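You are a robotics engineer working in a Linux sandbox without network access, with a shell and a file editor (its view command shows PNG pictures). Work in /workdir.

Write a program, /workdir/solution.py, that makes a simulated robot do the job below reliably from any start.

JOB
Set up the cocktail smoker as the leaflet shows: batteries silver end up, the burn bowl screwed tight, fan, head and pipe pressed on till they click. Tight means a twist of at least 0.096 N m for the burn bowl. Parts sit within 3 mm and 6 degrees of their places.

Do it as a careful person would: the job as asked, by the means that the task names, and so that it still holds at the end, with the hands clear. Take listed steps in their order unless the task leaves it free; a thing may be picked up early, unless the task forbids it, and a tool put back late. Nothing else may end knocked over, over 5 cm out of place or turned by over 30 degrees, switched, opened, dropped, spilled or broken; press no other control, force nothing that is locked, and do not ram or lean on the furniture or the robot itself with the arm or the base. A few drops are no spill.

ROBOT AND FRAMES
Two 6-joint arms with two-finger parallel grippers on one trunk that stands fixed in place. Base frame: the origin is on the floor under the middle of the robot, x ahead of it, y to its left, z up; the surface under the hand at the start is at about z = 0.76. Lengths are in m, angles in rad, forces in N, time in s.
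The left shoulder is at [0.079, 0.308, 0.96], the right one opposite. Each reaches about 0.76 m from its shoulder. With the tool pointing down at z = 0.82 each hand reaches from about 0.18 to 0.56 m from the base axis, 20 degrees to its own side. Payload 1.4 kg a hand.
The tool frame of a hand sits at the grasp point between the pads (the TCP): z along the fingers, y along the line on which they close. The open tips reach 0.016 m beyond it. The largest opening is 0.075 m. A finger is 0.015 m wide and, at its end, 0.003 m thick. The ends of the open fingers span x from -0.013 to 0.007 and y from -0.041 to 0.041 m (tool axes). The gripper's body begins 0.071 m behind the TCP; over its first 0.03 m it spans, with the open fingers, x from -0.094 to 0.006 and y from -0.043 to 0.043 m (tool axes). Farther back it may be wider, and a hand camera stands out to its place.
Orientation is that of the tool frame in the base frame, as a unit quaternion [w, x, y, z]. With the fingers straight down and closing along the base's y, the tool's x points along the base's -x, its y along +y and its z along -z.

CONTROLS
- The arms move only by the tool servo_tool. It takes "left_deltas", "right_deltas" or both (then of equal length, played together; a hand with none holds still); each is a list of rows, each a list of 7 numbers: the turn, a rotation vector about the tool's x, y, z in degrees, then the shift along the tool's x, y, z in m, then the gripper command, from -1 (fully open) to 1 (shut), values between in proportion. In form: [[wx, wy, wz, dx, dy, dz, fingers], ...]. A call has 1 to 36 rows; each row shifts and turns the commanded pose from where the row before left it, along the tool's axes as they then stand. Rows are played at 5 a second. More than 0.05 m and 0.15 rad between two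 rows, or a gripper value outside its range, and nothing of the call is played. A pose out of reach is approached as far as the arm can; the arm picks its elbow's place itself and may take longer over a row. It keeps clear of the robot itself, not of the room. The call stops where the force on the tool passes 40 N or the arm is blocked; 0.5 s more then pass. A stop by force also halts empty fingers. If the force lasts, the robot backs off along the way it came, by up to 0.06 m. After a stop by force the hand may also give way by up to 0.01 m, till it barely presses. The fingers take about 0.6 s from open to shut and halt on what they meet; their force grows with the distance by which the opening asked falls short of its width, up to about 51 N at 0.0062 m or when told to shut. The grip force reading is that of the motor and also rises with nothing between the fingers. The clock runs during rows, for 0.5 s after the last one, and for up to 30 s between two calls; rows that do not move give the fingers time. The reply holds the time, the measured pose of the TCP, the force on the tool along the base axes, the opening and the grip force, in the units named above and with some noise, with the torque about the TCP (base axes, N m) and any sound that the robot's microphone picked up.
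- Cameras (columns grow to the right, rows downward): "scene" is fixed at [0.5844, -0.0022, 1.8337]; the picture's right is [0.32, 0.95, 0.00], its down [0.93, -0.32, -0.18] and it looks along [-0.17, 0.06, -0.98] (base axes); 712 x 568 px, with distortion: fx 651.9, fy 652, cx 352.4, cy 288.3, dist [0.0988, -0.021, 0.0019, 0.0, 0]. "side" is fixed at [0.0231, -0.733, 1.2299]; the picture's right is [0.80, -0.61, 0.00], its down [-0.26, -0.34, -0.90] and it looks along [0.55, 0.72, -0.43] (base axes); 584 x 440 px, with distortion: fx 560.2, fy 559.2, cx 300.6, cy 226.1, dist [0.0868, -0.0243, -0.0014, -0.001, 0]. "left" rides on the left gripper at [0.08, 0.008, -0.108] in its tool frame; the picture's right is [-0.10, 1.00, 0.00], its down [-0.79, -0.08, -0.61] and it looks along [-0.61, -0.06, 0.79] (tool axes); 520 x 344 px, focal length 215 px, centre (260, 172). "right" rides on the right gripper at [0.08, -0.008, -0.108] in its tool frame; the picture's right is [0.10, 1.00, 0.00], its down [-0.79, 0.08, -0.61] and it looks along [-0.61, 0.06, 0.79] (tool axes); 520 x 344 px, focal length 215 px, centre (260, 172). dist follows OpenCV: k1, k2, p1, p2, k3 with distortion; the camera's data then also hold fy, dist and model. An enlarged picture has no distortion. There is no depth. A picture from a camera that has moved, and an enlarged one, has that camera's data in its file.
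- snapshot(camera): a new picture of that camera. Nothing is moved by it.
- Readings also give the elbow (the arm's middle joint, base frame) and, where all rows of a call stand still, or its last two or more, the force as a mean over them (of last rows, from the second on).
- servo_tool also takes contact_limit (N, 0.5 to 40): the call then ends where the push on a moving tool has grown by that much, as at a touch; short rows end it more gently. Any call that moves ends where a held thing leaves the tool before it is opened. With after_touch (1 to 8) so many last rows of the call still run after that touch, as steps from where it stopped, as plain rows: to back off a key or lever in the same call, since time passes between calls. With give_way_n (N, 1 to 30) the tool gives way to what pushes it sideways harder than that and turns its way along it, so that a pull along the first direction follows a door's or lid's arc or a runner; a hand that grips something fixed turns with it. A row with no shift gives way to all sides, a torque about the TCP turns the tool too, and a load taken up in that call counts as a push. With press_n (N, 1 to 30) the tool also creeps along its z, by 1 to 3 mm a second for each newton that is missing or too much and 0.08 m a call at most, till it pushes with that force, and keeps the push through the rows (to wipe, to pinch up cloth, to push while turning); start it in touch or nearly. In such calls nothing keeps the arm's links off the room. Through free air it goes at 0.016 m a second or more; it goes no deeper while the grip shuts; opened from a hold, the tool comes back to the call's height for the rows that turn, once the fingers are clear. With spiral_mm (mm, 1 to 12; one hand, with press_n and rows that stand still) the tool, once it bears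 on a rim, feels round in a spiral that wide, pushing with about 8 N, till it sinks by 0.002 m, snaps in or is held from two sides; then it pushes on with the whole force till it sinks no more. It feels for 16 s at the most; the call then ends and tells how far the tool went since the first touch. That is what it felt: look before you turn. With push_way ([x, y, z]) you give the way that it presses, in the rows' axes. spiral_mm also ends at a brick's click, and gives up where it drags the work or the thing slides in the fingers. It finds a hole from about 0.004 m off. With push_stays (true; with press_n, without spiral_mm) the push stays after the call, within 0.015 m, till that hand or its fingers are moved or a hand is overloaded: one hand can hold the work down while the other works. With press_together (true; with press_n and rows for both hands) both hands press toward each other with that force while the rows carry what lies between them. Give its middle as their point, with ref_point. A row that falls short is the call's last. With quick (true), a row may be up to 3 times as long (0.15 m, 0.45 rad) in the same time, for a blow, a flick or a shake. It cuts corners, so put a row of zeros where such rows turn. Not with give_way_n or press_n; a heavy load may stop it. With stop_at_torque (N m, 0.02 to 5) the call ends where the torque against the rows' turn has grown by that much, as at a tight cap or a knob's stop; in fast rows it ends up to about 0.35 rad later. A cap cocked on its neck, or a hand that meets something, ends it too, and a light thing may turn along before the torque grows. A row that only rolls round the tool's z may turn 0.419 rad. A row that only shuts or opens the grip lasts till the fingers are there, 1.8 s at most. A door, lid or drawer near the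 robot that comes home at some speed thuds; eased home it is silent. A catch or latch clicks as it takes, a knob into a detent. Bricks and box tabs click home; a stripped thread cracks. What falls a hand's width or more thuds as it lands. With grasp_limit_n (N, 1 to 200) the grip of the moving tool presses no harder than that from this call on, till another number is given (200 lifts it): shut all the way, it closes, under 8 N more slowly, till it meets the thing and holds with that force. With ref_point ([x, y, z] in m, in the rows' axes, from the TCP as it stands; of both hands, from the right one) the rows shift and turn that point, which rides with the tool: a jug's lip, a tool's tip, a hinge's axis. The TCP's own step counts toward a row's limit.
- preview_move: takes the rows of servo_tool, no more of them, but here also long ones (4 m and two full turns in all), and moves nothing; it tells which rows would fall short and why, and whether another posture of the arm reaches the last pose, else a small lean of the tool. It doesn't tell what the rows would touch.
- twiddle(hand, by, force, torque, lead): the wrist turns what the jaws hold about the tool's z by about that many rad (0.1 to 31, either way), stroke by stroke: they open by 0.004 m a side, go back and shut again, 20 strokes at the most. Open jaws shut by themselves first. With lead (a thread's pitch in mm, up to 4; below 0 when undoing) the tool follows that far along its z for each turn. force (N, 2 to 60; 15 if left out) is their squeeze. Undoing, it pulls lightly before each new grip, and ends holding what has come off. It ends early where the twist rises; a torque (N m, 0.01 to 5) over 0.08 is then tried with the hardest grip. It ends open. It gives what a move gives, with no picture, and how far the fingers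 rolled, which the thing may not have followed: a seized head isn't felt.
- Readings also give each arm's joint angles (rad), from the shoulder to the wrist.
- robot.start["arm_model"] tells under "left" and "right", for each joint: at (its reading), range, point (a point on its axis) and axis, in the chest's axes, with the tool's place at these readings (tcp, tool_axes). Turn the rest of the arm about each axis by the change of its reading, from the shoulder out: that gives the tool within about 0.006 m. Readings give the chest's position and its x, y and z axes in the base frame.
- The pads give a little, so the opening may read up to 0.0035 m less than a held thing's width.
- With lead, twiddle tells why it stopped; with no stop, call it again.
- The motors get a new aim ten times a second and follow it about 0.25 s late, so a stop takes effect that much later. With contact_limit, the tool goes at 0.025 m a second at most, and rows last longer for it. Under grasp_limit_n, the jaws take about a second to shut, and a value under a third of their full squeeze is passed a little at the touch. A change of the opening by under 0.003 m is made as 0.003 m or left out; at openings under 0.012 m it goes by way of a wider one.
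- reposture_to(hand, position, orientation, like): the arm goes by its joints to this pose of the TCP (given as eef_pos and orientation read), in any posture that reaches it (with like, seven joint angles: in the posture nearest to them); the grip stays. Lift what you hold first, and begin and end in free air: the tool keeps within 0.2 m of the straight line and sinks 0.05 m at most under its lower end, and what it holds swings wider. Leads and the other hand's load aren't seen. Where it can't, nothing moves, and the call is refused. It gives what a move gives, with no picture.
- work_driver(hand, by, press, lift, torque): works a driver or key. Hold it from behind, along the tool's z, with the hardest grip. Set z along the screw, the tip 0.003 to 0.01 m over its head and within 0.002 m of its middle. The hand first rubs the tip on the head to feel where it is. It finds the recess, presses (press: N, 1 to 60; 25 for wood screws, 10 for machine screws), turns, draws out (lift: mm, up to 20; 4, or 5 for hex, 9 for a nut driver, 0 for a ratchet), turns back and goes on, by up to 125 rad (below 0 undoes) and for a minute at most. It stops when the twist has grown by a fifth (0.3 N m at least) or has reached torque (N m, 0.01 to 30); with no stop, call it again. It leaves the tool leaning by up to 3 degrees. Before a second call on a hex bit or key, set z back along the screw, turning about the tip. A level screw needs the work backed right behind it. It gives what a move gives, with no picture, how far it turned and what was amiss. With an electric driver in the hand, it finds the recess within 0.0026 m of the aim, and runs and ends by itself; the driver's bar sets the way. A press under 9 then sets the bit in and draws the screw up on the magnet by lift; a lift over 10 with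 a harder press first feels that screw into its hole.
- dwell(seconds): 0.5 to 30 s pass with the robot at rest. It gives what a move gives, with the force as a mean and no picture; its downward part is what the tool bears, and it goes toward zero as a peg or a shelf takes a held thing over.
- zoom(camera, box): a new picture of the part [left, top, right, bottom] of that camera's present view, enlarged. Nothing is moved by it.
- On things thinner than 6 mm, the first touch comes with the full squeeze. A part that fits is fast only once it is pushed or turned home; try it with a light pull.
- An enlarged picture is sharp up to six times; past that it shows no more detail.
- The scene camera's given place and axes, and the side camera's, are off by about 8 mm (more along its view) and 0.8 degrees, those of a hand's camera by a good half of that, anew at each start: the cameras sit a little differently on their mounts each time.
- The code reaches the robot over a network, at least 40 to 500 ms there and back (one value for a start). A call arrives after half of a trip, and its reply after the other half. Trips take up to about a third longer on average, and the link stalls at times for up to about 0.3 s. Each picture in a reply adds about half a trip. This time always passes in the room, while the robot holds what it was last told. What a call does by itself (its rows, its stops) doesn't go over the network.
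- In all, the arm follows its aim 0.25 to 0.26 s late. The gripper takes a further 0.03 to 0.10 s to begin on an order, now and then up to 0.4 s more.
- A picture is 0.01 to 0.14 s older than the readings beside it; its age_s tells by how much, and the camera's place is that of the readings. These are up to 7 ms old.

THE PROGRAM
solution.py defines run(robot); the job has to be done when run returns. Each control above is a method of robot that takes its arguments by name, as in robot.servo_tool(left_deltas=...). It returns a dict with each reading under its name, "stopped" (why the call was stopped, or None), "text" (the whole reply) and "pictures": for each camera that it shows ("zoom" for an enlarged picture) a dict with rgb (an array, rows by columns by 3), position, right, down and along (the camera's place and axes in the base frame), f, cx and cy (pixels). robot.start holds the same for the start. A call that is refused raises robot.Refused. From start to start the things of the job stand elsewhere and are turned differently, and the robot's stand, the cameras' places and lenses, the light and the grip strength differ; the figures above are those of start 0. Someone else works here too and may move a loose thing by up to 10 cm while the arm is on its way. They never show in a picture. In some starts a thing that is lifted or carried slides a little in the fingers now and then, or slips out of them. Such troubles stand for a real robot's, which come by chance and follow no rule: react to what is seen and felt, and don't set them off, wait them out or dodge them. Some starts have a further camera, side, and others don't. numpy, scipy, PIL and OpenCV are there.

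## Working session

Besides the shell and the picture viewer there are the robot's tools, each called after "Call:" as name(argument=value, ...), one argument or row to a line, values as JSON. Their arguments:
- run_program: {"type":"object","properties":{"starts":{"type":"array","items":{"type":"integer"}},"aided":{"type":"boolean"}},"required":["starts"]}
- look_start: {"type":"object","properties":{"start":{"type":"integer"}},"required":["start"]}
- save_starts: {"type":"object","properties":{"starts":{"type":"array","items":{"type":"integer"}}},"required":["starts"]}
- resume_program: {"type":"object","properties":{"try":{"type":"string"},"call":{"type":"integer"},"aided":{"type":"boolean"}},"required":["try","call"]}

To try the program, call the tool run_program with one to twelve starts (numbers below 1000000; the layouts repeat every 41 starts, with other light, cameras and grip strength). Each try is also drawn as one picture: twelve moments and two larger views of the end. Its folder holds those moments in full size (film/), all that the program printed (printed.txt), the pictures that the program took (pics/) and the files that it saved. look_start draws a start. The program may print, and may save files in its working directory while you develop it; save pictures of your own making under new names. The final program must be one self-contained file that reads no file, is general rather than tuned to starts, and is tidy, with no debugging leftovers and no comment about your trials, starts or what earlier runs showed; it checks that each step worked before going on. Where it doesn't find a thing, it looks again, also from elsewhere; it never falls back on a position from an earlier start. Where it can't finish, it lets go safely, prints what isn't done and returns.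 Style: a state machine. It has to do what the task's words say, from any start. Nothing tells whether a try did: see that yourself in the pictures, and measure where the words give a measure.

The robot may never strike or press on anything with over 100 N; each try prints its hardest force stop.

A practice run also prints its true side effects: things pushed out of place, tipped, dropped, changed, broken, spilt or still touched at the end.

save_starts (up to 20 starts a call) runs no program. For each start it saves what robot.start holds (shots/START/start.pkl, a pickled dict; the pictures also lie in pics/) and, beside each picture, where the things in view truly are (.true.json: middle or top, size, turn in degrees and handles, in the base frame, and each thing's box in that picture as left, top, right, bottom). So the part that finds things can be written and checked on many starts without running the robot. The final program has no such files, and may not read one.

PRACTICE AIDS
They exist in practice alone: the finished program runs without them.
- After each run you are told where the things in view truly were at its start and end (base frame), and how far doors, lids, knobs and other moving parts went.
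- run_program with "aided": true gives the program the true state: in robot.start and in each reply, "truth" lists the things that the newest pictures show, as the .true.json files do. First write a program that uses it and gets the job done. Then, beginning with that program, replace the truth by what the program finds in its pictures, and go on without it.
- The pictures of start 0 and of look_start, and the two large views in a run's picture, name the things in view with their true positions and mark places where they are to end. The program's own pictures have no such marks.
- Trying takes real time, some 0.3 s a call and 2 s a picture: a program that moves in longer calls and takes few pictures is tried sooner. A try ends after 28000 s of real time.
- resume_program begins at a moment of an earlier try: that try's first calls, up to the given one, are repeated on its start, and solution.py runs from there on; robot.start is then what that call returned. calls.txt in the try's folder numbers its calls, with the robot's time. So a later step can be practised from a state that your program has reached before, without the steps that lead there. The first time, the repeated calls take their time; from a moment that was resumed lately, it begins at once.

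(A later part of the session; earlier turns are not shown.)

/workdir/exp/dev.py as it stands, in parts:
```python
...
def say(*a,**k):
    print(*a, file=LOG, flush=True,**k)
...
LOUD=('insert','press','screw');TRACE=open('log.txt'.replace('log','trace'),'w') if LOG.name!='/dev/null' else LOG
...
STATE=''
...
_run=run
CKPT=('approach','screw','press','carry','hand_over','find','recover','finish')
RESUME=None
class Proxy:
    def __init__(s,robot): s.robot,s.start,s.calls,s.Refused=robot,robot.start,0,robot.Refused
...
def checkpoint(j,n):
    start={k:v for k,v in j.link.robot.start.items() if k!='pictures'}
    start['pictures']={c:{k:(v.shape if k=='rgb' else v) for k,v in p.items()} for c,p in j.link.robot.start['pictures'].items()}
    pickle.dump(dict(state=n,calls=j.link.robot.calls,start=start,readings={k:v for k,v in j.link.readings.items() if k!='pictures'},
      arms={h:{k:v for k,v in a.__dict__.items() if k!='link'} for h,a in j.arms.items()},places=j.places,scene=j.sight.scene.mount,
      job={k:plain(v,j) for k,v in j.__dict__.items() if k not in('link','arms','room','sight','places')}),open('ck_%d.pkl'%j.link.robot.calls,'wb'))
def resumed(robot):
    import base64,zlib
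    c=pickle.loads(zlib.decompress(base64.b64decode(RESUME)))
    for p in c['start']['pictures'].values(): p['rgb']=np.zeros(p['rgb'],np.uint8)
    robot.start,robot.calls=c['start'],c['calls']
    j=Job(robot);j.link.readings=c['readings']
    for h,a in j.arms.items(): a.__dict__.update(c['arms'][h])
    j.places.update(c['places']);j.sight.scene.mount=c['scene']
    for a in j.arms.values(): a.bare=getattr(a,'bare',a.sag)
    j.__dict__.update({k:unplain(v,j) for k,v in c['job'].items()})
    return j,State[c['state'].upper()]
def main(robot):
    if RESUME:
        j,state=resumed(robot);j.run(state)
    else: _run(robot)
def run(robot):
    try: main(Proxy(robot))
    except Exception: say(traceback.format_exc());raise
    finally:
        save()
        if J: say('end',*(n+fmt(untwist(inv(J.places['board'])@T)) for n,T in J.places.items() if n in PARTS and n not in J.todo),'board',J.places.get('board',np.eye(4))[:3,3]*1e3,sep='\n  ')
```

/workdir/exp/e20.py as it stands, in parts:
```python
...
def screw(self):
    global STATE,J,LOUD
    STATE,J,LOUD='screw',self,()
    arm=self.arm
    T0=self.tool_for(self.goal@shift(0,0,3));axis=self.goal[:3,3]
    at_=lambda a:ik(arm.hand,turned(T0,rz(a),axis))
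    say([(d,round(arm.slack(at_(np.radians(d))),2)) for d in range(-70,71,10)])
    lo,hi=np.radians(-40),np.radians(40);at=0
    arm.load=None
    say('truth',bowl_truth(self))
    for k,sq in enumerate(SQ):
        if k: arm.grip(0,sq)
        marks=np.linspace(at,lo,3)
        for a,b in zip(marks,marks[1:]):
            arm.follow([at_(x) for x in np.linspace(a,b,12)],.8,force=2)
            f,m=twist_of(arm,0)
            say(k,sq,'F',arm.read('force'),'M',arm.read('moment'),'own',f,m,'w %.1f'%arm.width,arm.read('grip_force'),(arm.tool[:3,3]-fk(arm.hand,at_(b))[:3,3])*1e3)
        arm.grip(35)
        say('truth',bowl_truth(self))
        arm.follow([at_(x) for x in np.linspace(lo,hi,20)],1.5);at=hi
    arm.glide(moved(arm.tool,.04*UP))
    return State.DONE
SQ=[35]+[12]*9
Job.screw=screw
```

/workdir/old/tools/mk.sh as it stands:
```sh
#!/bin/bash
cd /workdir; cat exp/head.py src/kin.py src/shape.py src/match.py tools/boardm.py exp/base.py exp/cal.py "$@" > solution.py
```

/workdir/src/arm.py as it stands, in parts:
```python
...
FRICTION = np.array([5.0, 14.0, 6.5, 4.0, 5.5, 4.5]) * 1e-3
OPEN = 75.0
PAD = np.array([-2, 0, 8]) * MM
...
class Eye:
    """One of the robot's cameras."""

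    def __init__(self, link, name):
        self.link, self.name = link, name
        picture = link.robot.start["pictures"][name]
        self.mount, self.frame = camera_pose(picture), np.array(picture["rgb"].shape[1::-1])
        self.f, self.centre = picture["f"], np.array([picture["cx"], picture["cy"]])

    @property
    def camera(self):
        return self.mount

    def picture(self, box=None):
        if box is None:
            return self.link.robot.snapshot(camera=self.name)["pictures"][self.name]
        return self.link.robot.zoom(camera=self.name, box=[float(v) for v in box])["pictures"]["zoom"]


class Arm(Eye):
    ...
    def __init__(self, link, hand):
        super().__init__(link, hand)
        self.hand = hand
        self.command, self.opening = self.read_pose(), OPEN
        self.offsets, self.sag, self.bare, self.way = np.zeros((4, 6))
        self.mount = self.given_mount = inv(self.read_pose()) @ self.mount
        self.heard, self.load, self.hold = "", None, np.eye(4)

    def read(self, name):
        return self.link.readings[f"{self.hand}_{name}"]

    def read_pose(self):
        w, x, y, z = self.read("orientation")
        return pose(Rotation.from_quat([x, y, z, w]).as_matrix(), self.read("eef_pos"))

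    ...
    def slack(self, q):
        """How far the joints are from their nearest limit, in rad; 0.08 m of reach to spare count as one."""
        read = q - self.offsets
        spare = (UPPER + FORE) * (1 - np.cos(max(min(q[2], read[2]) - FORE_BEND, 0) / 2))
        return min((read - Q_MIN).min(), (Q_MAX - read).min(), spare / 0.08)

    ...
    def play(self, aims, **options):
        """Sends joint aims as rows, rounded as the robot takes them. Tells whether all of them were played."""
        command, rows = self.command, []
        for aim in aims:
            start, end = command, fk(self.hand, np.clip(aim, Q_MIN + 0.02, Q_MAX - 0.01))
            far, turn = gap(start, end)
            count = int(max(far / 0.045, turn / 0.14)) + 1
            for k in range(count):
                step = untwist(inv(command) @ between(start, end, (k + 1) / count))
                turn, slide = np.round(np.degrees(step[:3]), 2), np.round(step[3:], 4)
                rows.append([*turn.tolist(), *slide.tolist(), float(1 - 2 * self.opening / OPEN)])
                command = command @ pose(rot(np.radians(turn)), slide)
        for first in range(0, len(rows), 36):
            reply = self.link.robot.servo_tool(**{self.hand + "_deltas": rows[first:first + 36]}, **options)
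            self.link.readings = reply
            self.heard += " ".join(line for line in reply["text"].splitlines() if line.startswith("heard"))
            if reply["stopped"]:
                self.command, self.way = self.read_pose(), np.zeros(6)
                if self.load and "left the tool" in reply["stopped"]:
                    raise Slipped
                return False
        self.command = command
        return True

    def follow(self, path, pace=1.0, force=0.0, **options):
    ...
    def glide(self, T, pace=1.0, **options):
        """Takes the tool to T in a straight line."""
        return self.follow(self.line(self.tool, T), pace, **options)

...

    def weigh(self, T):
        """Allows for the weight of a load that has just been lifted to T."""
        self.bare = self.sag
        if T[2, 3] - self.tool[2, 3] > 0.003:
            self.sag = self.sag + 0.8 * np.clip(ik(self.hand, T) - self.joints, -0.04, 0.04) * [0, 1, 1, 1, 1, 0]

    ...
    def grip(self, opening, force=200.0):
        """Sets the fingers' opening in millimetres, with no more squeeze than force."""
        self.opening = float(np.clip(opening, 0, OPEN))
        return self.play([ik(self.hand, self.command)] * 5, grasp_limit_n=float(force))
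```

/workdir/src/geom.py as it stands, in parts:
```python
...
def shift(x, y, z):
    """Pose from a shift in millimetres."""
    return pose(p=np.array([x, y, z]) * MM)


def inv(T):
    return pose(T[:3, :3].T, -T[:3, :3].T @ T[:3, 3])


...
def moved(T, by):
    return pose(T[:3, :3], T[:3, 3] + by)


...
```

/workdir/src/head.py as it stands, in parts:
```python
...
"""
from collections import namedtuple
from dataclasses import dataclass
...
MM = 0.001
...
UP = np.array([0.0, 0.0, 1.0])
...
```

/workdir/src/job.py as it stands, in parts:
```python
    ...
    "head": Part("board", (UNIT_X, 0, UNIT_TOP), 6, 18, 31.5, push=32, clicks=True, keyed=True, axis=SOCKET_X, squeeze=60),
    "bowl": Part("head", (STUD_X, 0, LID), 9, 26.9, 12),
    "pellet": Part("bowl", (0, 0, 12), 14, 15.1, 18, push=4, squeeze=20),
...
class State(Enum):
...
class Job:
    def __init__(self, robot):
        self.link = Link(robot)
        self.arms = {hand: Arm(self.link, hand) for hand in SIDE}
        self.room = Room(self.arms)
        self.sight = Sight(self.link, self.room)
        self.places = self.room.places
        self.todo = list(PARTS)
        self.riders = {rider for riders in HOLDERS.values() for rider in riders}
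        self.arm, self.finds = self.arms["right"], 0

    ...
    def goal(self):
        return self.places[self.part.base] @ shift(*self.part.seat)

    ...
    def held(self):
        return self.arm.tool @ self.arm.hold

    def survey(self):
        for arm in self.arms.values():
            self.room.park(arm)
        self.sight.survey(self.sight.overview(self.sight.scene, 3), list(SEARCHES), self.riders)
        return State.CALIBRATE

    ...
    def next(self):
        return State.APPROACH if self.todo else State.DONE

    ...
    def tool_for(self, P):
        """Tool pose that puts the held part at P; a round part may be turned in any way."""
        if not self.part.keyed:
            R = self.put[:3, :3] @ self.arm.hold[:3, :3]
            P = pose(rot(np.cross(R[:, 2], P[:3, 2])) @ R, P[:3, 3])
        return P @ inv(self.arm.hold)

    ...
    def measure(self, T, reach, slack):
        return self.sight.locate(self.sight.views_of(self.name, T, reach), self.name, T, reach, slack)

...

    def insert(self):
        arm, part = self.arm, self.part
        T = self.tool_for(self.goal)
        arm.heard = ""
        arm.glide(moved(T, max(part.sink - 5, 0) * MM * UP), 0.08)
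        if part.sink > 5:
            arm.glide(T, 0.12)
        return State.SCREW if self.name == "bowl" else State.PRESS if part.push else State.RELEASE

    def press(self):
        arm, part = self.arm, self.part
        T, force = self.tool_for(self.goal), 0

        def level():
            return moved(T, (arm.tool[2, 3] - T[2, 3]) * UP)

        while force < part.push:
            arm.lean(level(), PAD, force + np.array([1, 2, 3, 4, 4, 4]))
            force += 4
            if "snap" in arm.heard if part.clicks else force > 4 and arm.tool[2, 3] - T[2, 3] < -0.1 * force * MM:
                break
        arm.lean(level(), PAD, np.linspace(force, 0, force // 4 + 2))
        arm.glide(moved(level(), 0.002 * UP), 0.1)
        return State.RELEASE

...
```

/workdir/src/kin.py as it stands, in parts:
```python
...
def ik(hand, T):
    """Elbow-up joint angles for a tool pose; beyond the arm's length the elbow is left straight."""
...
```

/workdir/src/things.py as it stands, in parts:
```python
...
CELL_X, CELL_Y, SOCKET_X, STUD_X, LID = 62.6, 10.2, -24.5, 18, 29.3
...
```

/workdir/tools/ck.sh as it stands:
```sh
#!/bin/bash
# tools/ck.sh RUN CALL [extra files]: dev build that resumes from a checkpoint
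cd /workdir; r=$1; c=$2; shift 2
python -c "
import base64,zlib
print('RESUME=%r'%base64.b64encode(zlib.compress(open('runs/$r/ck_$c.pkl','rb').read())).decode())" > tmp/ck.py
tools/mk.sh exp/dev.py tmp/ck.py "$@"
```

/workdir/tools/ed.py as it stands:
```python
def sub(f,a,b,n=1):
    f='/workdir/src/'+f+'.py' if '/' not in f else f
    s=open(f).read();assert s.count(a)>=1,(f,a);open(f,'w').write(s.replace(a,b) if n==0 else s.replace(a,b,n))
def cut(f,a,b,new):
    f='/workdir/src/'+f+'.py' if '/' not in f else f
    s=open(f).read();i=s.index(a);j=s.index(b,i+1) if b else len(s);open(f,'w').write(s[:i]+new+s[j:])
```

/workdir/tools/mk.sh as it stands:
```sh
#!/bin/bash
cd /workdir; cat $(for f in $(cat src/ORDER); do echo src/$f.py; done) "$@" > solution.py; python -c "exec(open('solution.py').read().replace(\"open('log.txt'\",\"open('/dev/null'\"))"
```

```bash
cd /workdir; cut -c1-200 runs/017_start2/log.txt | head -12; head -2 runs/017_start2/calls.txt; sed -n '200,208p;270,312p' runs/017_start2/calls.txt | tr '\n' ';'; echo;  sed -n '200,208p;270,312p' runs/016_start2/calls.txt | tr '\n' ';'
```

```text
[(-70, np.float64(0.0)), (-60, np.float64(0.0)), (-50, np.float64(0.08)), (-40, np.float64(0.22)), (-30, np.float64(0.33)), (-20, np.float64(0.4)), (-10, np.float64(0.44)), (0, np.float64(0.45)), (10,
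truth ([0.484, -0.287, 0.773], -99.0, 0)
0 35 F [1.1, -0.1, 1.2] M [0.0, -0.02, 0.01] own [-1703.19  -336.06  -627.53] [ 219.74 -464.36 -337.77] w 0.0 28.4 [  50.82 -209.36    1.14]
0 35 F [-1.1, -0.5, -0.4] M [0.01, 0.03, 0.03] own [-1413.18  -355.97  -504.69] [ 184.63 -376.31 -238.91] w 0.0 28.5 [  46.51 -209.18   -5.73]
  grip (35,) 35.0 0.0
truth ([0.484, -0.287, 0.773], -99.0, 0)
   !! right None ["right hand out of reach, approached as far as the arm can: row 11 (row 11: the arm can't take that pose from this posture; short by 0.002 m and 0.052 rad)"]
  grip (0, 12) 0.0 9.4
   !! right None ['right hand out of reach, approached as far as the arm can: row 5 (row 5: joint 3, 4 at its end (1 is at the shoulder); short by 0.003 m and 0.07 rad)']
1 12 F [3.9, 0.5, 3.0] M [0.04, -0.06, 0.05] own [-2412.89  -174.76  -925.89] [ 295.01 -667.83 -629.79] w 0.0 9.2 [  48.13 -212.89   10.06]
   !! right None ['right hand out of reach, approached as far as the arm can: row 3 (row 3: joint 3, 4 at its end (1 is at the shoulder); short by 0.014 m and 0.07 rad)']
1 12 F [-1.5, -0.3, -1.8] M [0.02, 0.04, 0.05] own [-1265.9    -51.36  -493.36] [ 144.19 -354.07 -327.97] w 0.0 9.1 [  49.51 -215.37   11.99]
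1 3.8 s servo_tool
2 6.6 s servo_tool
200 259.7 s servo_tool;201 261.5 s servo_tool;202 263.1 s servo_tool;203 264.8 s servo_tool;204 266.8 s servo_tool;205 272.7 s servo_tool;206 272.8 s snapshot;207 273.1 s zoom;208 273.2 s zoom;270 341.5 s zoom;271 341.6 s snapshot;272 341.8 s zoom;273 341.9 s zoom;274 342.1 s zoom;275 348.6 s servo_tool;276 348.7 s zoom;277 349.8 s servo_tool;278 349.9 s zoom;279 351.0 s servo_tool;280 351.8 s servo_tool;281 353.1 s servo_tool;282 356.1 s servo_tool;283 356.9 s servo_tool;284 358.0 s servo_tool;285 358.1 s zoom;286 358.2 s snapshot;287 358.4 s zoom;288 358.6 s zoom;289 358.8 s zoom;290 360.6 s servo_tool;291 362.3 s servo_tool;292 364.1 s servo_tool;293 365.9 s servo_tool;294 365.9 s zoom;295 366.1 s snapshot;296 366.3 s zoom;297 366.4 s zoom;298 366.6 s zoom;299 368.6 s servo_tool;300 370.3 s servo_tool;301 372.1 s servo_tool;302 372.2 s zoom;303 372.3 s snapshot;304 372.5 s zoom;305 372.6 s zoom;306 372.9 s zoom;307 375.4 s servo_tool;308 377.0 s servo_tool;309 377.1 s zoom;310 379.3 s servo_tool;311 381.5 s servo_tool;312 383.3 s servo_tool;
200 259.7 s servo_tool;201 261.5 s servo_tool;202 263.1 s servo_tool;203 264.8 s servo_tool;204 266.8 s servo_tool;205 272.7 s servo_tool;206 272.8 s snapshot;207 273.1 s zoom;208 273.2 s zoom;270 341.8 s zoom;271 341.9 s snapshot;272 342.1 s zoom;273 342.2 s zoom;274 342.4 s zoom;275 348.4 s servo_tool;276 348.5 s zoom;277 350.2 s servo_tool;278 350.3 s zoom;279 352.2 s servo_tool;280 353.9 s servo_tool;281 355.3 s servo_tool;282 357.7 s servo_tool;283 359.9 s servo_tool;284 365.2 s servo_tool;285 365.3 s zoom;286 365.4 s snapshot;287 365.6 s zoom;288 365.8 s zoom;289 366.0 s zoom;290 367.8 s servo_tool;291 369.5 s servo_tool;292 371.3 s servo_tool;293 373.1 s servo_tool;294 373.1 s zoom;295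 373.3 s snapshot;296 373.5 s zoom;297 373.6 s zoom;298 373.8 s zoom;299 375.8 s servo_tool;300 377.5 s servo_tool;301 379.3 s servo_tool;302 379.4 s zoom;303 379.5 s snapshot;304 379.7 s zoom;305 379.9 s zoom;306 380.1 s zoom;307 382.6 s servo_tool;308 384.2 s servo_tool;
```

View /workdir/runs/017_start2/film.png

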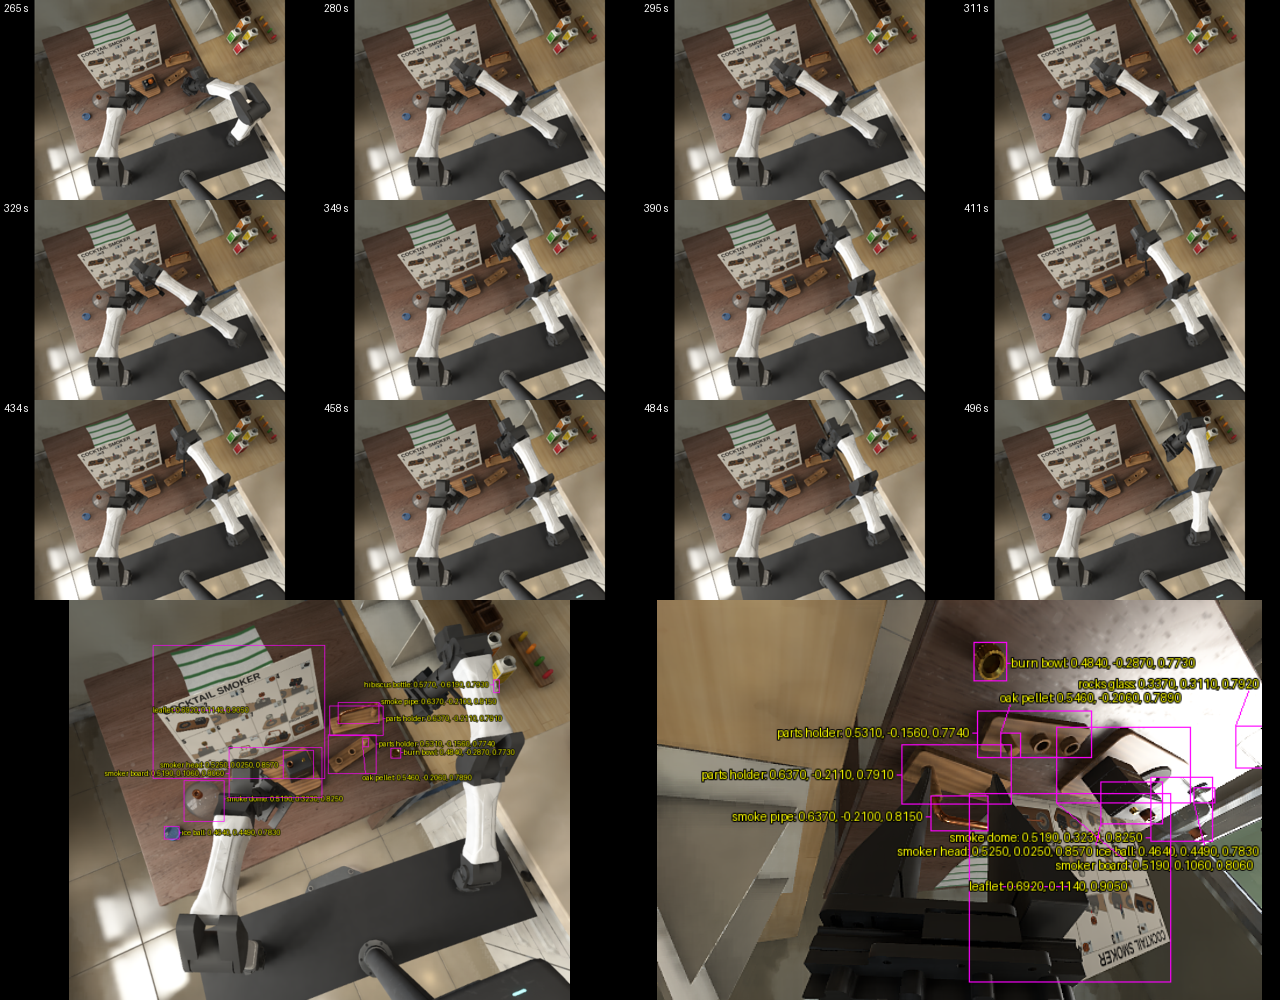

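```bash
cd /workdir && python - <<'E'
exec(open('/workdir/tools/ed.py').read())
sub('exp/dev.py',"    else: _run(robot)\n","""    else:
        j=Job(robot)
        if ONLY: j.todo=list(ONLY)
        j.run()
""")
sub('exp/dev.py',"RESUME=None\n","RESUME=None;ONLY=None\n")
sub('exp/e20.py',"    STATE,J,LOUD='screw',self,()\n","    STATE,J,LOUD='screw',self,();checkpoint(self,'screw')\n")
sub('exp/e20.py',"round(arm.slack(at_(np.radians(d))),2))","round(float(arm.slack(at_(np.radians(d)))),2))")
open('/workdir/exp/e20.py','a').write("ONLY=['head','bowl']\n")
E
tools/mk.sh exp/dev.py exp/e20.py
```

```text
(no output)
```

Call:
run_program(
  starts=[1],
  aided=true,
)

```text
start 1: the program ran to its end; ended at 352 s after 218 calls; force stops 0; side effects: none; picture: runs/018_start1/film.png
truly, at the start (base frame, m): battery middle [0.566, -0.234, 0.799], turned -99.0 degrees; battery middle [0.557, -0.285, 0.799], turned -99.0 degrees; oak pellet middle [0.549, -0.337, 0.789], turned -99.0 degrees; rocks glass middle [0.423, 0.205, 0.792], turned -119.0 degrees; ice ball middle [0.543, 0.201, 0.783], turned -132.0 degrees; smoke dome middle [0.673, 0.304, 0.825], turned -70.0 degrees; fan wheel middle [0.471, -0.196, 0.767], turned -129.0 degrees; smoker head middle [0.421, -0.303, 0.782], turned -122.0 degrees; burn bowl middle [0.548, -0.4, 0.773], turned -108.0 degrees; smoke pipe middle [0.72, -0.333, 0.815], turned 81.0 degrees; saucer middle [0.191, -0.82, 0.93], turned 177.0 degrees; smoker board middle [0.556, 0.01, 0.806], turned -93.0 degrees; ice mould middle [0.543, 0.201, 0.765], turned -132.0 degrees; top left island unit drawer middle [-0.044, -0.734, 0.783], slid to 0.0 (shut 0.0, open 0.475); hibiscus bottle middle [0.51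, -0.717, 0.793], turned 0.0 degrees
truly, at the end (base frame, m): battery middle [0.566, -0.234, 0.799], turned -99.0 degrees; battery middle [0.557, -0.285, 0.799], turned -99.0 degrees; oak pellet middle [0.549, -0.337, 0.789], turned -99.0 degrees; rocks glass middle [0.423, 0.205, 0.792], turned -119.0 degrees; ice ball middle [0.543, 0.201, 0.783], turned -132.0 degrees; smoke dome middle [0.673, 0.304, 0.825], turned -70.0 degrees; fan wheel middle [0.471, -0.196, 0.767], turned -129.0 degrees; smoker head middle [0.552, -0.072, 0.858], turned -93.0 degrees; burn bowl middle [0.551, -0.09, 0.878], turned -50.0 degrees; smoke pipe middle [0.72, -0.333, 0.815], turned 81.0 degrees; smoker board middle [0.556, 0.01, 0.806], turned -93.0 degrees; leaflet middle [0.719, 0.003, 0.905], turned -93.0 degrees; parts holder middle [0.557, -0.285, 0.774], turned -99.0 degrees; ice mould middle [0.543, 0.201, 0.765], turned -132.0 degrees; parts holder middle [0.72, -0.334, 0.791], turned -99.0 degrees
truly, parts that move: top left island unit drawer slides from 0 (shut) to 475 (open) mm: 0 at the start, 0 to 0 on the way, 0 at the end
```

```bash
cd /workdir; cut -c1-190 runs/018_start1/log.txt | grep -v "grip (" | sed -n '5,200p'
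```

```text
== approach ['head'] t 78.4 real 81 call 63
  plan ('right', '4.5', '(-3 30)', '(26 30)')
  locate head 0.87 146 moved [0.1 -0.3 0.3 deg | 3.8 2.0 -2.9 mm] 1
  locate head 0.86 158 moved [-0.1 -0.9 -0.9 deg | 1.3 -0.4 0.7 mm] 1
== grasp ['head'] t 86.7 real 90 call 67
  settle True [0.38 0.55 0.97]
== carry ['head'] t 98.2 real 99 call 73
== align ['head'] t 108.5 real 113 call 75
  locate head 0.71 237 moved [-0.2 -0.4 0.1 deg | 2.2 1.2 0.3 mm] goal [-0.9 -0.4 0.5 deg | 2.3 -2.9 28.0 mm] 2
  settle True [ 0.61 -0.14  2.64]
  locate head 0.66 232 moved [-0.1 0.3 0.2 deg | -0.0 0.3 -0.2 mm] goal [0.1 0.3 0.0 deg | 0.1 0.9 15.4 mm] 2
  settle True [ 0.78  0.26 -0.1 ]
  locate head 0.67 231 moved [-0.1 -0.0 -0.0 deg | 0.1 -0.2 0.2 mm] goal [0.2 0.0 0.1 deg | -0.2 0.5 13.1 mm] 2
== insert ['head'] t 125.9 real 143 call 100
    play [-0.0 -0.1 0.1 deg | 0.1 -0.0 4.4 mm] F [1.3 0.7 3.4] M [-0.12, 0.02, -0.06] w 17.0
    play [-0.0 -0.1 0.1 deg | -0.2 -0.3 4.2 mm] F [-1.1 -0.6  1.8] M [-0.04, -0.02, -0.02] w 17.0
== press ['head'] t 131.9 real 149 call 102
    play [-0.2 -0.3 0.0 deg | -0.6 -0.8 3.1 mm] F [-1.1  -0.88  4.01] M [-0.13, -0.04, -0.06] w 17.0
    play [-0.2 -0.4 0.3 deg | -0.5 -1.2 1.3 mm] F [-2.98 -1.29  7.08] M [-0.18, -0.07, -0.03] w 17.0
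    play [-0.2 -0.6 0.2 deg | -0.2 -1.5 -1.0 mm] F [-1.67 -0.24 11.12] M [-0.24, -0.01, -0.06] w 17.0
    play [-0.2 -0.4 0.0 deg | -0.6 -0.9 -4.7 mm] F [-1.38 -0.02 16.65] M [-0.15, -0.14, -0.07] w 17.0
    play [-0.4 -0.6 0.1 deg | 0.4 -2.8 -7.7 mm] F [-2.14 -0.67 21.08] M [-0.24, -0.14, -0.08] w 17.0
    play [-0.9 -0.9 0.1 deg | 1.4 -5.0 -12.0 mm] F [-3.69 -1.31 24.55] M [-0.19, -0.23, -0.08] w 17.0
    play [-1.1 -1.0 0.2 deg | 1.6 -6.9 -17.1 mm] F [-6.01 -2.22 28.12] M [-0.17, -0.29, -0.07] w 17.0
   !! right None ['heard: snap']
    play [-1.1 -1.1 0.2 deg | 1.8 -7.1 -18.8 mm] F [-5.65 -2.17 34.11] M [-0.17, -0.18, -0.1] w 17.0
    play [1.1 -0.1 -0.2 deg | 0.4 1.8 -2.0 mm] F [-2.6 -2.4  8.7] M [-0.14, -0.04, -0.06] w 17.0
    play [0.4 -0.4 -0.3 deg | 1.7 1.6 -0.3 mm] F [-3.1 -1.2 -1.2] M [-0.06, -0.09, -0.06] w 17.0
== release ['head'] t 151.1 real 183 call 112
== check ['head'] t 155.1 real 186 call 114
  locate head 0.75 266 moved [-0.5 -1.2 0.6 deg | 0.2 0.0 -0.1 mm] goal [-0.5 -1.2 0.6 deg | 0.2 0.0 -0.1 mm] 2
== approach ['bowl'] t 157.1 real 190 call 120
  plan ('right', '2.5', '(9 25)', '(26 25)')
  locate bowl 0.89 116 moved [-1.2 0.7 -0.8 deg | -1.4 -4.7 -5.5 mm] 1
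  locate bowl 0.86 120 moved [-0.9 0.3 -0.4 deg | -0.8 -2.3 0.3 mm] 1
== grasp ['bowl'] t 172.9 real 201 call 125
  settle True [-0.21 -0.69  0.7 ]
== carry ['bowl'] t 183.2 real 210 call 130
== align ['bowl'] t 194.5 real 223 call 132
  locate bowl 0.71 164 moved [-1.0 1.0 0.0 deg | -1.5 -0.7 1.2 mm] goal [-2.2 -0.1 108.5 deg | 1.6 -3.6 31.1 mm] 2
  settle True [-1.68  0.07 -1.38]
  locate bowl 0.69 167 moved [0.3 0.1 0.8 deg | -0.6 2.6 -1.0 mm] goal [-0.3 0.5 109.3 deg | -2.3 -3.1 13.6 mm] 2
  settle True [ 0.3   0.51 -0.01]
  locate bowl 0.68 167 moved [0.3 0.2 1.3 deg | -0.5 0.2 -0.2 mm] goal [0.3 0.4 110.6 deg | -0.6 -0.2 15.8 mm] 2
== insert ['bowl'] t 207.9 real 246 call 155
    play [-0.1 0.1 110.4 deg | -1.3 0.3 7.8 mm] F [1.3 0.6 5.1] M [-0.04, 0.07, 0.03] w 26.0
    play [0.6 -0.5 110.4 deg | 0.7 1.6 8.5 mm] F [2.7 1.1 3.4] M [-0.01, 0.07, -0.02] w 26.0
[(-70, 0.01), (-60, 0.15), (-50, 0.27), (-40, 0.37), (-30, 0.45), (-20, 0.51), (-10, 0.54), (0, 0.54), (10, 0.51), (20, 0.46), (30, 0.39), (40, 0.29), (50, 0.17), (60, 0.03), (70, 0.0)]
truth ([0.552, -0.092, 0.887], -90.0, 1)
0 35 F [-3.5, -2.1, 2.6] M [-0.01, 0.11, 0.01] own [-2.34 -1.25 -4.47] [ 0.47 -0.91  0.06] w 26.0 34.2 [-0.19 -0.78  4.52]
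0 35 F [-3.0, -3.2, 2.8] M [0.02, 0.08, 0.0] own [-1.3  -0.35 -4.23] [ 0.26 -0.65  0.04] w 26.0 33.9 [-1.3  -2.84  4.24]
truth ([0.552, -0.095, 0.882], -125.0, 29)
1 12 F [-2.0, -0.3, -1.7] M [0.06, -0.08, 0.07] own [-4.68 -2.48 -4.07] [ 0.67 -1.45 -0.05] w 25.8 13.1 [-0.23  3.19  1.71]
1 12 F [-3.1, -2.5, -0.8] M [-0.03, -0.02, 0.03] own [-0.91 -1.05 -2.48] [ 0.25 -0.26  0.04] w 25.7 12.5 [0.1  1.79 0.82]
truth ([0.55, -0.089, 0.881], 169.0, 1)
2 12 F [1.6, 0.2, 0.9] M [0.02, 0.04, 0.04] own [-1.9  -1.9  -3.63] [ 0.5  -0.64  0.01] w 25.5 11.5 [0.13 3.87 3.56]
2 12 F [-2.0, -0.6, 1.3] M [-0.1, -0.05, 0.03] own [-12.49  -7.11  -7.24] [ 1.85 -3.88  0.67] w 25.5 11.1 [0.91 1.67 2.61]
truth ([0.55, -0.089, 0.881], 95.0, 1)
3 12 F [2.6, 0.5, 2.0] M [0.04, -0.01, 0.07] own [-12.7   -6.09  -7.29] [ 1.8  -3.87 -0.06] w 25.5 14.1 [1.31 3.85 3.85]
3 12 F [-3.4, -2.2, 0.6] M [-0.01, -0.07, 0.05] own [-5.48 -3.4  -4.42] [ 0.93 -1.61  0.25] w 25.5 14.2 [1.72 1.17 2.57]
truth ([0.551, -0.089, 0.88], 22.0, 1)
4 12 F [0.1, -0.2, 1.9] M [0.01, -0.06, 0.02] own [-6.14 -3.05 -4.68] [ 0.87 -1.82 -0.04] w 25.5 9.4 [1.79 2.86 3.23]
4 12 F [-3.5, -1.3, 0.4] M [-0.08, -0.02, 0.0] own [-12.82  -7.17  -7.13] [ 1.89 -3.89  0.65] w 25.5 9.9 [1.91 1.26 2.58]
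truth ([0.551, -0.09, 0.88], -50.0, 1)
5 12 F [0.3, -0.3, 2.7] M [0.02, 0.04, 0.08] own [-0.04 -0.81 -2.81] [ 0.16 -0.04  0.01] w 25.5 10.9 [0.72 3.38 3.53]
5 12 F [-3.1, -2.9, 1.3] M [0.01, 0.01, 0.03] own [-12.99  -7.54  -7.57] [ 1.98 -4.04  0.72] w 25.5 10.9 [1.11 1.47 3.  ]
truth ([0.551, -0.09, 0.88], -122.0, 1)
6 12 F [2.5, 0.6, 1.4] M [0.05, 0.01, 0.05] own [-5.2  -2.97 -4.39] [ 0.82 -1.55 -0.  ] w 25.5 9.0 [1.41 3.46 3.13]
6 12 F [-3.7, -1.7, -0.1] M [-0.06, -0.04, 0.01] own [-5.92 -3.37 -4.49] [ 0.9  -1.75  0.28] w 25.5 9.6 [1.8  0.87 2.27]
truth ([0.551, -0.09, 0.879], 166.0, 2)
7 12 F [1.1, 0.5, 2.5] M [0.05, 0.03, 0.08] own [ 0.06 -0.76 -2.74] [ 0.17  0.   -0.03] w 25.3 13.5 [0.71 3.18 3.34]
7 12 F [-2.4, -1.4, 0.1] M [-0.1, 0.01, 0.01] own [-3.98 -2.47 -3.86] [ 0.67 -1.17  0.15] w 25.5 14.1 [1.41 1.18 2.47]
truth ([0.551, -0.09, 0.879], 95.0, 2)
8 12 F [0.7, 1.0, 1.9] M [0.02, 0.0, 0.04] own [-1.55 -1.28 -2.66] [ 0.28 -0.37 -0.04] w 25.5 9.6 [1.71 3.56 2.31]
8 12 F [-4.8, -3.2, 0.3] M [-0.05, -0.07, 0.05] own [-15.84  -8.45  -7.67] [ 2.21 -4.72  0.76] w 25.5 9.6 [2.38 0.95 1.18]
truth ([0.551, -0.09, 0.879], 22.0, 2)
9 12 F [1.6, -0.1, 0.8] M [-0.03, -0.07, 0.02] own [-6.01 -2.92 -4.58] [ 0.82 -1.78 -0.08] w 25.5 11.3 [1.7  3.17 3.12]
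9 12 F [-2.6, -2.4, 0.8] M [-0.05, -0.05, 0.08] own [-0.15 -0.48 -2.18] [ 0.17  0.09 -0.03] w 25.5 10.4 [2.11 0.67 2.05]
truth ([0.551, -0.09, 0.878], -50.0, 2)
end
  first battery[0.0 0.0 -5.6 deg | 242.7 24.0 14.0 mm]
  second battery[0.0 0.0 -5.6 deg | 294.5 18.9 14.0 mm]
  pellet[0.0 0.0 -5.6 deg | 346.2 13.9 14.0 mm]
  pipe[0.0 0.0 174.1 deg | 332.8 185.0 14.0 mm]
  fan[0.0 0.0 108.5 deg | 209.0 -73.3 0.0 mm]
  ice[0.0 0.0 93.0 deg | -190.2 -23.7 3.0 mm]
  dome[0.0 0.0 93.0 deg | -299.4 99.9 0.0 mm]
  glass[0.0 0.0 93.0 deg | -187.0 -142.5 0.0 mm]
  head[0.0 0.0 -0.0 deg | 82.0 -0.0 73.7 mm]
  board
  [557.04   2.64 760.  ]
```

```bash
cd /workdir && python - <<'E'
exec(open('/workdir/tools/ed.py').read())
sub('arm','''    def weigh(self, T):''','''    def lower(self, by, speed, force=0.0):
        """Goes straight down from where it is, at speed in m a second, and ends bearing down with force."""
        start, aim = self.tool, self.aimed - self.aim(self.joints)
        depths = np.linspace(0, by, int(by / speed / 0.2) + 2)[1:]
        steps = [(ik(self.hand, moved(start, -depth * UP)), 0.0) for depth in depths]
        steps += [(steps[-1][0], force * part) for part in (0.5, 1, 1, 1)]
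        return self.play([aim + self.aim(q, load, PAD) for q, load in steps])

    def weigh(self, T):''')
sub('arm','''        self.command = command
        return True
''','''        self.command, self.aimed = command, aims[-1]
        return True
''')
sub('arm','''                self.command, self.way = self.read_pose(), np.zeros(6)
''','''                self.command, self.aimed, self.way = self.read_pose(), self.joints - self.offsets, np.zeros(6)
''')
sub('arm','self.command, self.opening = self.read_pose(), OPEN','self.command, self.aimed, self.opening = self.read_pose(), ik(hand, self.read_pose()), OPEN')
sub('arm','self.play([ik(self.hand, self.command)] * 5, grasp','self.play([self.aimed] * 5, grasp')
cut('job','    def insert(','    def press(','''    def insert(self):
        arm, part = self.arm, self.part
        arm.heard = ""
        arm.lower(self.height * MM - max(part.sink - 6, 0) * MM, 0.012, 2)
        if self.height > part.sink - 2.5:
            fit = self.measure(self.held, 0.004, 2)
            off = (inv(self.goal) @ fit.pose)[:3, 3] / MM
            self.tries["insert"] += 1
            if off[2] > part.sink - 2 and np.hypot(*off[:2]) > 0.4 * self.tries["insert"]:
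                arm.glide(moved(arm.tool, 0.012 * UP), 0.2)
                return State.ALIGN
        if part.sink > 6 and self.name != "bowl":
            arm.glide(self.tool_for(self.goal), 0.12)
        return State.SCREW if self.name == "bowl" else State.PRESS if part.push else State.RELEASE

''')
sub('job','''    def survey(self):''','''    @property
    def height(self):
        """How far the held part is over its seat, in millimetres."""
        return (self.held[2, 3] - self.goal[2, 3]) / MM

    def survey(self):''')
sub('job','self.arm, self.finds = self.arms["right"], 0','self.arm, self.finds, self.tries = self.arms["right"], 0, Counter()')
sub('job','''        return State.APPROACH if self.todo else State.DONE''','''        self.tries = Counter()
        return State.APPROACH if self.todo else State.DONE''')
sub('head','import namedtuple','import Counter, namedtuple')
sub('exp/dev.py',"a.bare=getattr(a,'bare',a.sag)","a.bare=getattr(a,'bare',a.sag);a.aimed=c['arms'][a.hand].get('aimed',ik(a.hand,a.command))")
sub('job','(STUD_X, 0, LID), 9, 26.9, 12)','(STUD_X, 0, LID), 8.8, 26.9, 12)')
sub('exp/e20.py','SQ=[35]+[12]*9','SQ=[35]+[12]*12+[20,20,30,30,40,51,51]')
sub('exp/e20.py','np.radians(-40),np.radians(40)','np.radians(-50),np.radians(45)')
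sub('exp/e20.py','marks=np.linspace(at,lo,3)','marks=np.linspace(at,lo,2)')
sub('exp/e20.py','shift(0,0,3)','shift(0,0,3.5)')
sub('exp/e20.py',"'own',f,m,","'lag',((arm.aimed+arm.offsets-arm.joints-arm.sag-arm.way*FRICTION)*1e3).round(),")
sub('exp/e20.py',"        arm.grip(35)\n","        arm.grip(35)\n        if not k: say(arm.link.readings['text'],[x for x in arm.link.readings])\n")
E
tools/ck.sh 018_start1 130 exp/e20.py
```

```text
(no output)
```

Call:
resume_program(
  try="018_start1",
  call=130,
  aided=true,
)

```text
start 1: the program ran to its end; ended at 491 s after 146 calls; force stops 0; side effects: none; picture: runs/019_start1/film.png
truly, at the start (base frame, m): battery middle [0.566, -0.234, 0.799], turned -99.0 degrees; battery middle [0.557, -0.285, 0.799], turned -99.0 degrees; oak pellet middle [0.549, -0.337, 0.789], turned -99.0 degrees; rocks glass middle [0.423, 0.205, 0.792], turned -119.0 degrees; ice ball middle [0.543, 0.201, 0.783], turned -132.0 degrees; smoke dome middle [0.673, 0.304, 0.825], turned -70.0 degrees; fan wheel middle [0.471, -0.196, 0.767], turned -129.0 degrees; smoker head middle [0.421, -0.303, 0.782], turned -122.0 degrees; burn bowl middle [0.548, -0.4, 0.773], turned -108.0 degrees; smoke pipe middle [0.72, -0.333, 0.815], turned 81.0 degrees; saucer middle [0.191, -0.82, 0.93], turned 177.0 degrees; smoker board middle [0.556, 0.01, 0.806], turned -93.0 degrees; ice mould middle [0.543, 0.201, 0.765], turned -132.0 degrees; top left island unit drawer middle [-0.044, -0.734, 0.783], slid to 0.0 (shut 0.0, open 0.475); hibiscus bottle middle [0.51, -0.717, 0.793], turned 0.0 degrees
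truly, at the end (base frame, m): battery middle [0.566, -0.234, 0.799], turned -99.0 degrees; battery middle [0.557, -0.285, 0.799], turned -99.0 degrees; oak pellet middle [0.549, -0.337, 0.789], turned -99.0 degrees; rocks glass middle [0.423, 0.205, 0.792], turned -119.0 degrees; ice ball middle [0.543, 0.201, 0.783], turned -132.0 degrees; smoke dome middle [0.673, 0.304, 0.825], turned -70.0 degrees; fan wheel middle [0.471, -0.196, 0.767], turned -129.0 degrees; smoker head middle [0.55, -0.076, 0.857], turned -95.0 degrees; burn bowl middle [0.549, -0.095, 0.876], turned 87.0 degrees; smoke pipe middle [0.72, -0.333, 0.815], turned 81.0 degrees; smoker board middle [0.557, 0.006, 0.806], turned -95.0 degrees; leaflet middle [0.719, 0.003, 0.905], turned -93.0 degrees; parts holder middle [0.557, -0.285, 0.774], turned -99.0 degrees; ice mould middle [0.543, 0.201, 0.765], turned -132.0 degrees; parts holder middle [0.72, -0.334, 0.791], turned -99.0 degrees
truly, parts that move: top left island unit drawer slides from 0 (shut) to 475 (open) mm: 0 at the start, 0 to 0 on the way, 0 at the end
```

```bash
cd /workdir; cut -c1-190 runs/019_start1/log.txt | grep -v "grip (" | grep -v '^left_\|^chest' | head -90
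```

```text
== carry ['bowl'] t 183.2 real 171 call 130
== align ['bowl'] t 194.5 real 185 call 132
  locate bowl 0.73 163 moved [-1.0 1.0 0.0 deg | -1.4 -0.6 1.1 mm] goal [-2.1 -0.1 108.6 deg | 1.9 -3.7 31.0 mm] 2
  settle True [-0.59  0.61 -0.99]
  locate bowl 0.67 165 moved [0.4 0.1 1.0 deg | -0.9 2.7 -1.2 mm] goal [-0.2 0.5 109.5 deg | -2.9 -2.4 13.6 mm] 2
  settle True [0.07 0.01 0.41]
  locate bowl 0.64 167 moved [-0.3 -0.1 0.0 deg | 0.2 -0.3 0.2 mm] goal [0.1 -0.5 109.5 deg | 0.2 0.4 16.4 mm] 2
== insert ['bowl'] t 207.7 real 210 call 155
    play [0.4 -0.3 109.3 deg | -0.3 -0.2 6.7 mm] F [1.26 0.83 0.21] M [-0.01, 0.0, -0.01] w 26.0
  locate bowl 0.68 168 moved [0.3 -0.0 0.0 deg | 0.4 -0.0 0.6 mm] goal [0.7 0.0 109.3 deg | -0.4 0.1 7.3 mm] 2
    play [0.6 -0.2 109.1 deg | 0.1 -0.1 19.9 mm] F [-0.1 -0.2 -1.7] M [0.03, 0.02, -0.02] w 26.0
== align ['bowl'] t 215.3 real 221 call 162
  locate bowl 0.68 167 moved [-0.0 -0.0 0.0 deg | 0.0 0.1 0.1 mm] goal [0.6 -0.3 109.1 deg | -0.0 -0.1 20.0 mm] 2
  settle True [ 0.18 -0.55  0.19]
  locate bowl 0.66 166 moved [0.4 0.2 1.3 deg | -0.1 0.3 0.2 mm] goal [0.2 0.4 111.0 deg | 0.3 0.1 16.2 mm] 2
== insert ['bowl'] t 220.6 real 232 call 174
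    play [0.7 0.5 110.9 deg | -0.7 -0.2 5.6 mm] F [ 1.01  0.4  -0.14] M [0.04, -0.05, 0.0] w 26.0
[(-70, 0.01), (-60, 0.15), (-50, 0.27), (-40, 0.37), (-30, 0.45), (-20, 0.51), (-10, 0.54), (0, 0.54), (10, 0.51), (20, 0.46), (30, 0.38), (40, 0.28), (50, 0.16), (60, 0.03), (70, 0.0)]
truth ([0.55, -0.09, 0.884], -90.0, 1)
0 35 F [-3.1, -2.9, 0.2] M [0.0, 0.03, 0.03] lag [ -3.  19.  -6.  15. -10.   7.] w 25.8 33.6 [-0.99  0.31 -0.52]
t: 231.3
right_eef_pos: [0.5495, -0.0833, 0.9037]
right_orientation: [0.24, 0.199, 0.95, -0.029]
right_force: [-0.4, -0.2, -0.7]
right_mean force: [-0.65, -0.6, -0.26]
right_moment: [-0.01, -0.01, -0.02]
right_grip_width: 0.0348
right_grip_force: 0.1
right_joint angles: [0.464, 0.901, 0.0, 0.845, 1.038, 1.909, 0.815]
right_elbow: [0.2629, -0.198, 1.124]
right joints allow a turn about the tool's z of: [1.222, -1.396]
truth ([0.549, -0.09, 0.881], -138.0, 0)
1 12 F [-1.7, -2.2, -0.7] M [0.05, 0.0, 0.06] lag [ -1.  15.   8.  11. -12.   4.] w 25.7 12.4 [ 1.31 -0.2   1.7 ]
truth ([0.55, -0.09, 0.881], 124.0, 1)
2 12 F [-1.9, -1.0, 0.5] M [-0.06, -0.01, 0.04] lag [ -1.  24.  -7.  23. -12.   9.] w 26.5 14.5 [ 1.14 -0.29  2.16]
truth ([0.55, -0.09, 0.88], 30.0, 1)
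3 12 F [-3.0, -1.2, 0.2] M [-0.13, -0.02, 0.0] lag [ -3.  26. -15.  27. -14.   9.] w 25.5 10.9 [0.36 0.11 1.09]
truth ([0.551, -0.09, 0.88], -59.0, 2)
4 12 F [-2.5, -2.5, 0.7] M [-0.11, -0.03, 0.07] lag [ -2.  10.  -5.  24. -15.   7.] w 26.5 13.9 [ 1.07 -0.23 -3.95]
truth ([0.551, -0.09, 0.879], -155.0, 2)
5 12 F [-0.3, -0.4, 0.2] M [-0.05, -0.06, 0.04] lag [ -2.  11.  12.  13. -20.   2.] w 25.5 9.7 [ 2.62 -0.24  1.27]
truth ([0.551, -0.09, 0.879], 120.0, 3)
6 12 F [-4.3, -3.9, 0.5] M [0.05, -0.09, 0.08] lag [ -1.  15.   7.  16. -14.   7.] w 26.2 12.8 [ 2.42 -0.32  1.55]
truth ([0.551, -0.09, 0.879], 22.0, 3)
7 12 F [-3.3, -3.0, 1.4] M [-0.1, 0.01, 0.0] lag [ -2.  23.  -8.  22. -11.   7.] w 26.5 13.0 [0.55 0.41 1.38]
truth ([0.551, -0.091, 0.878], -69.0, 3)
8 12 F [-2.3, -1.9, -0.1] M [-0.04, -0.05, 0.02] lag [ -2.  15.  -0.  21. -14.  12.] w 25.5 11.1 [ 1.71 -0.12 -0.41]
truth ([0.551, -0.091, 0.878], -167.0, 3)
9 12 F [-2.5, -1.6, 0.1] M [0.04, -0.06, 0.14] lag [ -3.  13.  10.  12. -15.  14.] w 26.5 14.0 [ 1.42 -0.02  1.31]
truth ([0.551, -0.091, 0.877], 99.0, 3)
   !! right stopped in row 19 (right hand): the held thing left the tool; the commanded pose is now the measured one ['stopped in row 19 (right hand): the held thing left the tool; the comma
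10 12 F [0.1, -0.2, -0.4] M [0.03, -0.07, 0.01] lag [-1.  3.  7.  2. -1.  0.] w 0.0 21.4 [18.15 -5.13  5.67]
truth ([0.55, -0.091, 0.877], 88.0, 1)
11 12 F [-3.6, -2.7, 0.1] M [0.04, -0.03, 0.17] lag [ -5.   8.   5. -13.  14.  19.] w 25.8 9.8 [-7.53  2.27 -4.11]
truth ([0.55, -0.091, 0.877], 88.0, 1)
12 12 F [-2.4, -2.6, 0.3] M [-0.01, -0.04, 0.18] lag [-1.  9.  5.  6.  2. 17.] w 25.8 10.1 [-1.83  0.71 -2.55]
truth ([0.55, -0.091, 0.877], 88.0, 1)
   !! right stopped in row 17 (right hand): the held thing left the tool; the commanded pose is now the measured one ['stopped in row 17 (right hand): the held thing left the tool; the comma
13 20 F [-0.8, 0.4, -0.2] M [0.01, -0.04, 0.0] lag [-1.  3.  7.  2. -1.  0.] w 0.0 39.7 [16.97  3.07  5.26]
truth ([0.549, -0.091, 0.877], 88.0, 1)
   !! right stopped in row 15 (right hand): the held thing left the tool; the commanded pose is now the measured one ['stopped in row 15 (right hand): the held thing left the tool; the comma
14 20 F [2.3, 0.4, 0.9] M [-0.04, -0.04, -0.04] lag [-1.  3.  7.  2. -1.  0.] w 0.0 29.9 [12.54  2.6   4.8 ]
truth ([0.549, -0.091, 0.877], 88.0, 1)
   !! right stopped in row 5 (right hand): the held thing left the tool; the commanded pose is now the measured one ['stopped in row 5 (right hand): the held thing left the tool; the command
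15 30 F [1.5, 1.2, 1.7] M [0.04, -0.03, 0.04] lag [-1.  3.  7.  2. -1.  0.] w 0.0 39.7 [9.9  6.85 4.95]
truth ([0.549, -0.091, 0.876], 89.0, 1)
   !! right stopped in row 5 (right hand): the held thing left the tool; the commanded pose is now the measured one ['stopped in row 5 (right hand): the held thing left the tool; the command
16 30 F [1.2, 1.5, 1.2] M [0.02, -0.04, 0.02] lag [-1.  3.  7.  2. -1.  0.] w 0.0 7.4 [10.37  6.93  4.57]
truth ([0.549, -0.091, 0.876], 89.0, 1)
   !! right stopped in row 3 (right hand): the held thing left the tool; the commanded pose is now the measured one ['stopped in row 3 (right hand): the held thing left the tool; the command
17 40 F [-2.3, -0.7, 0.8] M [0.0, -0.05, 0.04] lag [-4.  9. 20. 46.  4. -4.] w 0.0 10.5 [9.38 8.46 3.63]
truth ([0.549, -0.093, 0.876], 88.0, 1)
18 51 F [-2.1, -1.4, 0.7] M [0.05, -0.01, 0.05] lag [-3.  8. 20. 43.  0. -6.] w 0.0 39.4 [9.25 7.66 3.27]
truth ([0.549, -0.094, 0.876], 87.0, 1)
19 51 F [-2.3, -1.6, 0.9] M [0.02, 0.02, 0.05] lag [-5.  6. 25. 35. -0. -4.] w 0.0 39.1 [7.95 7.86 3.14]
truth ([0.549, -0.095, 0.876], 87.0, 1)
end
  first battery[0.0 0.0 -5.6 deg | 242.7 24.0 14.0 mm]
  second battery[0.0 0.0 -5.6 deg | 294.5 18.9 14.0 mm]
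  pellet[0.0 0.0 -5.6 deg | 346.2 13.9 14.0 mm]
  pipe[0.0 0.0 174.1 deg | 332.8 185.0 14.0 mm]
  fan[0.0 0.0 108.5 deg | 209.0 -73.3 0.0 mm]
  ice[0.0 0.0 93.0 deg | -190.2 -23.7 3.0 mm]
  dome[0.0 0.0 93.0 deg | -299.4 99.9 0.0 mm]
  glass[0.0 0.0 93.0 deg | -187.0 -142.5 0.0 mm]
  head[0.0 0.0 -0.0 deg | 82.0 -0.0 73.7 mm]
  board
  [557.04   2.64 760.  ]
```

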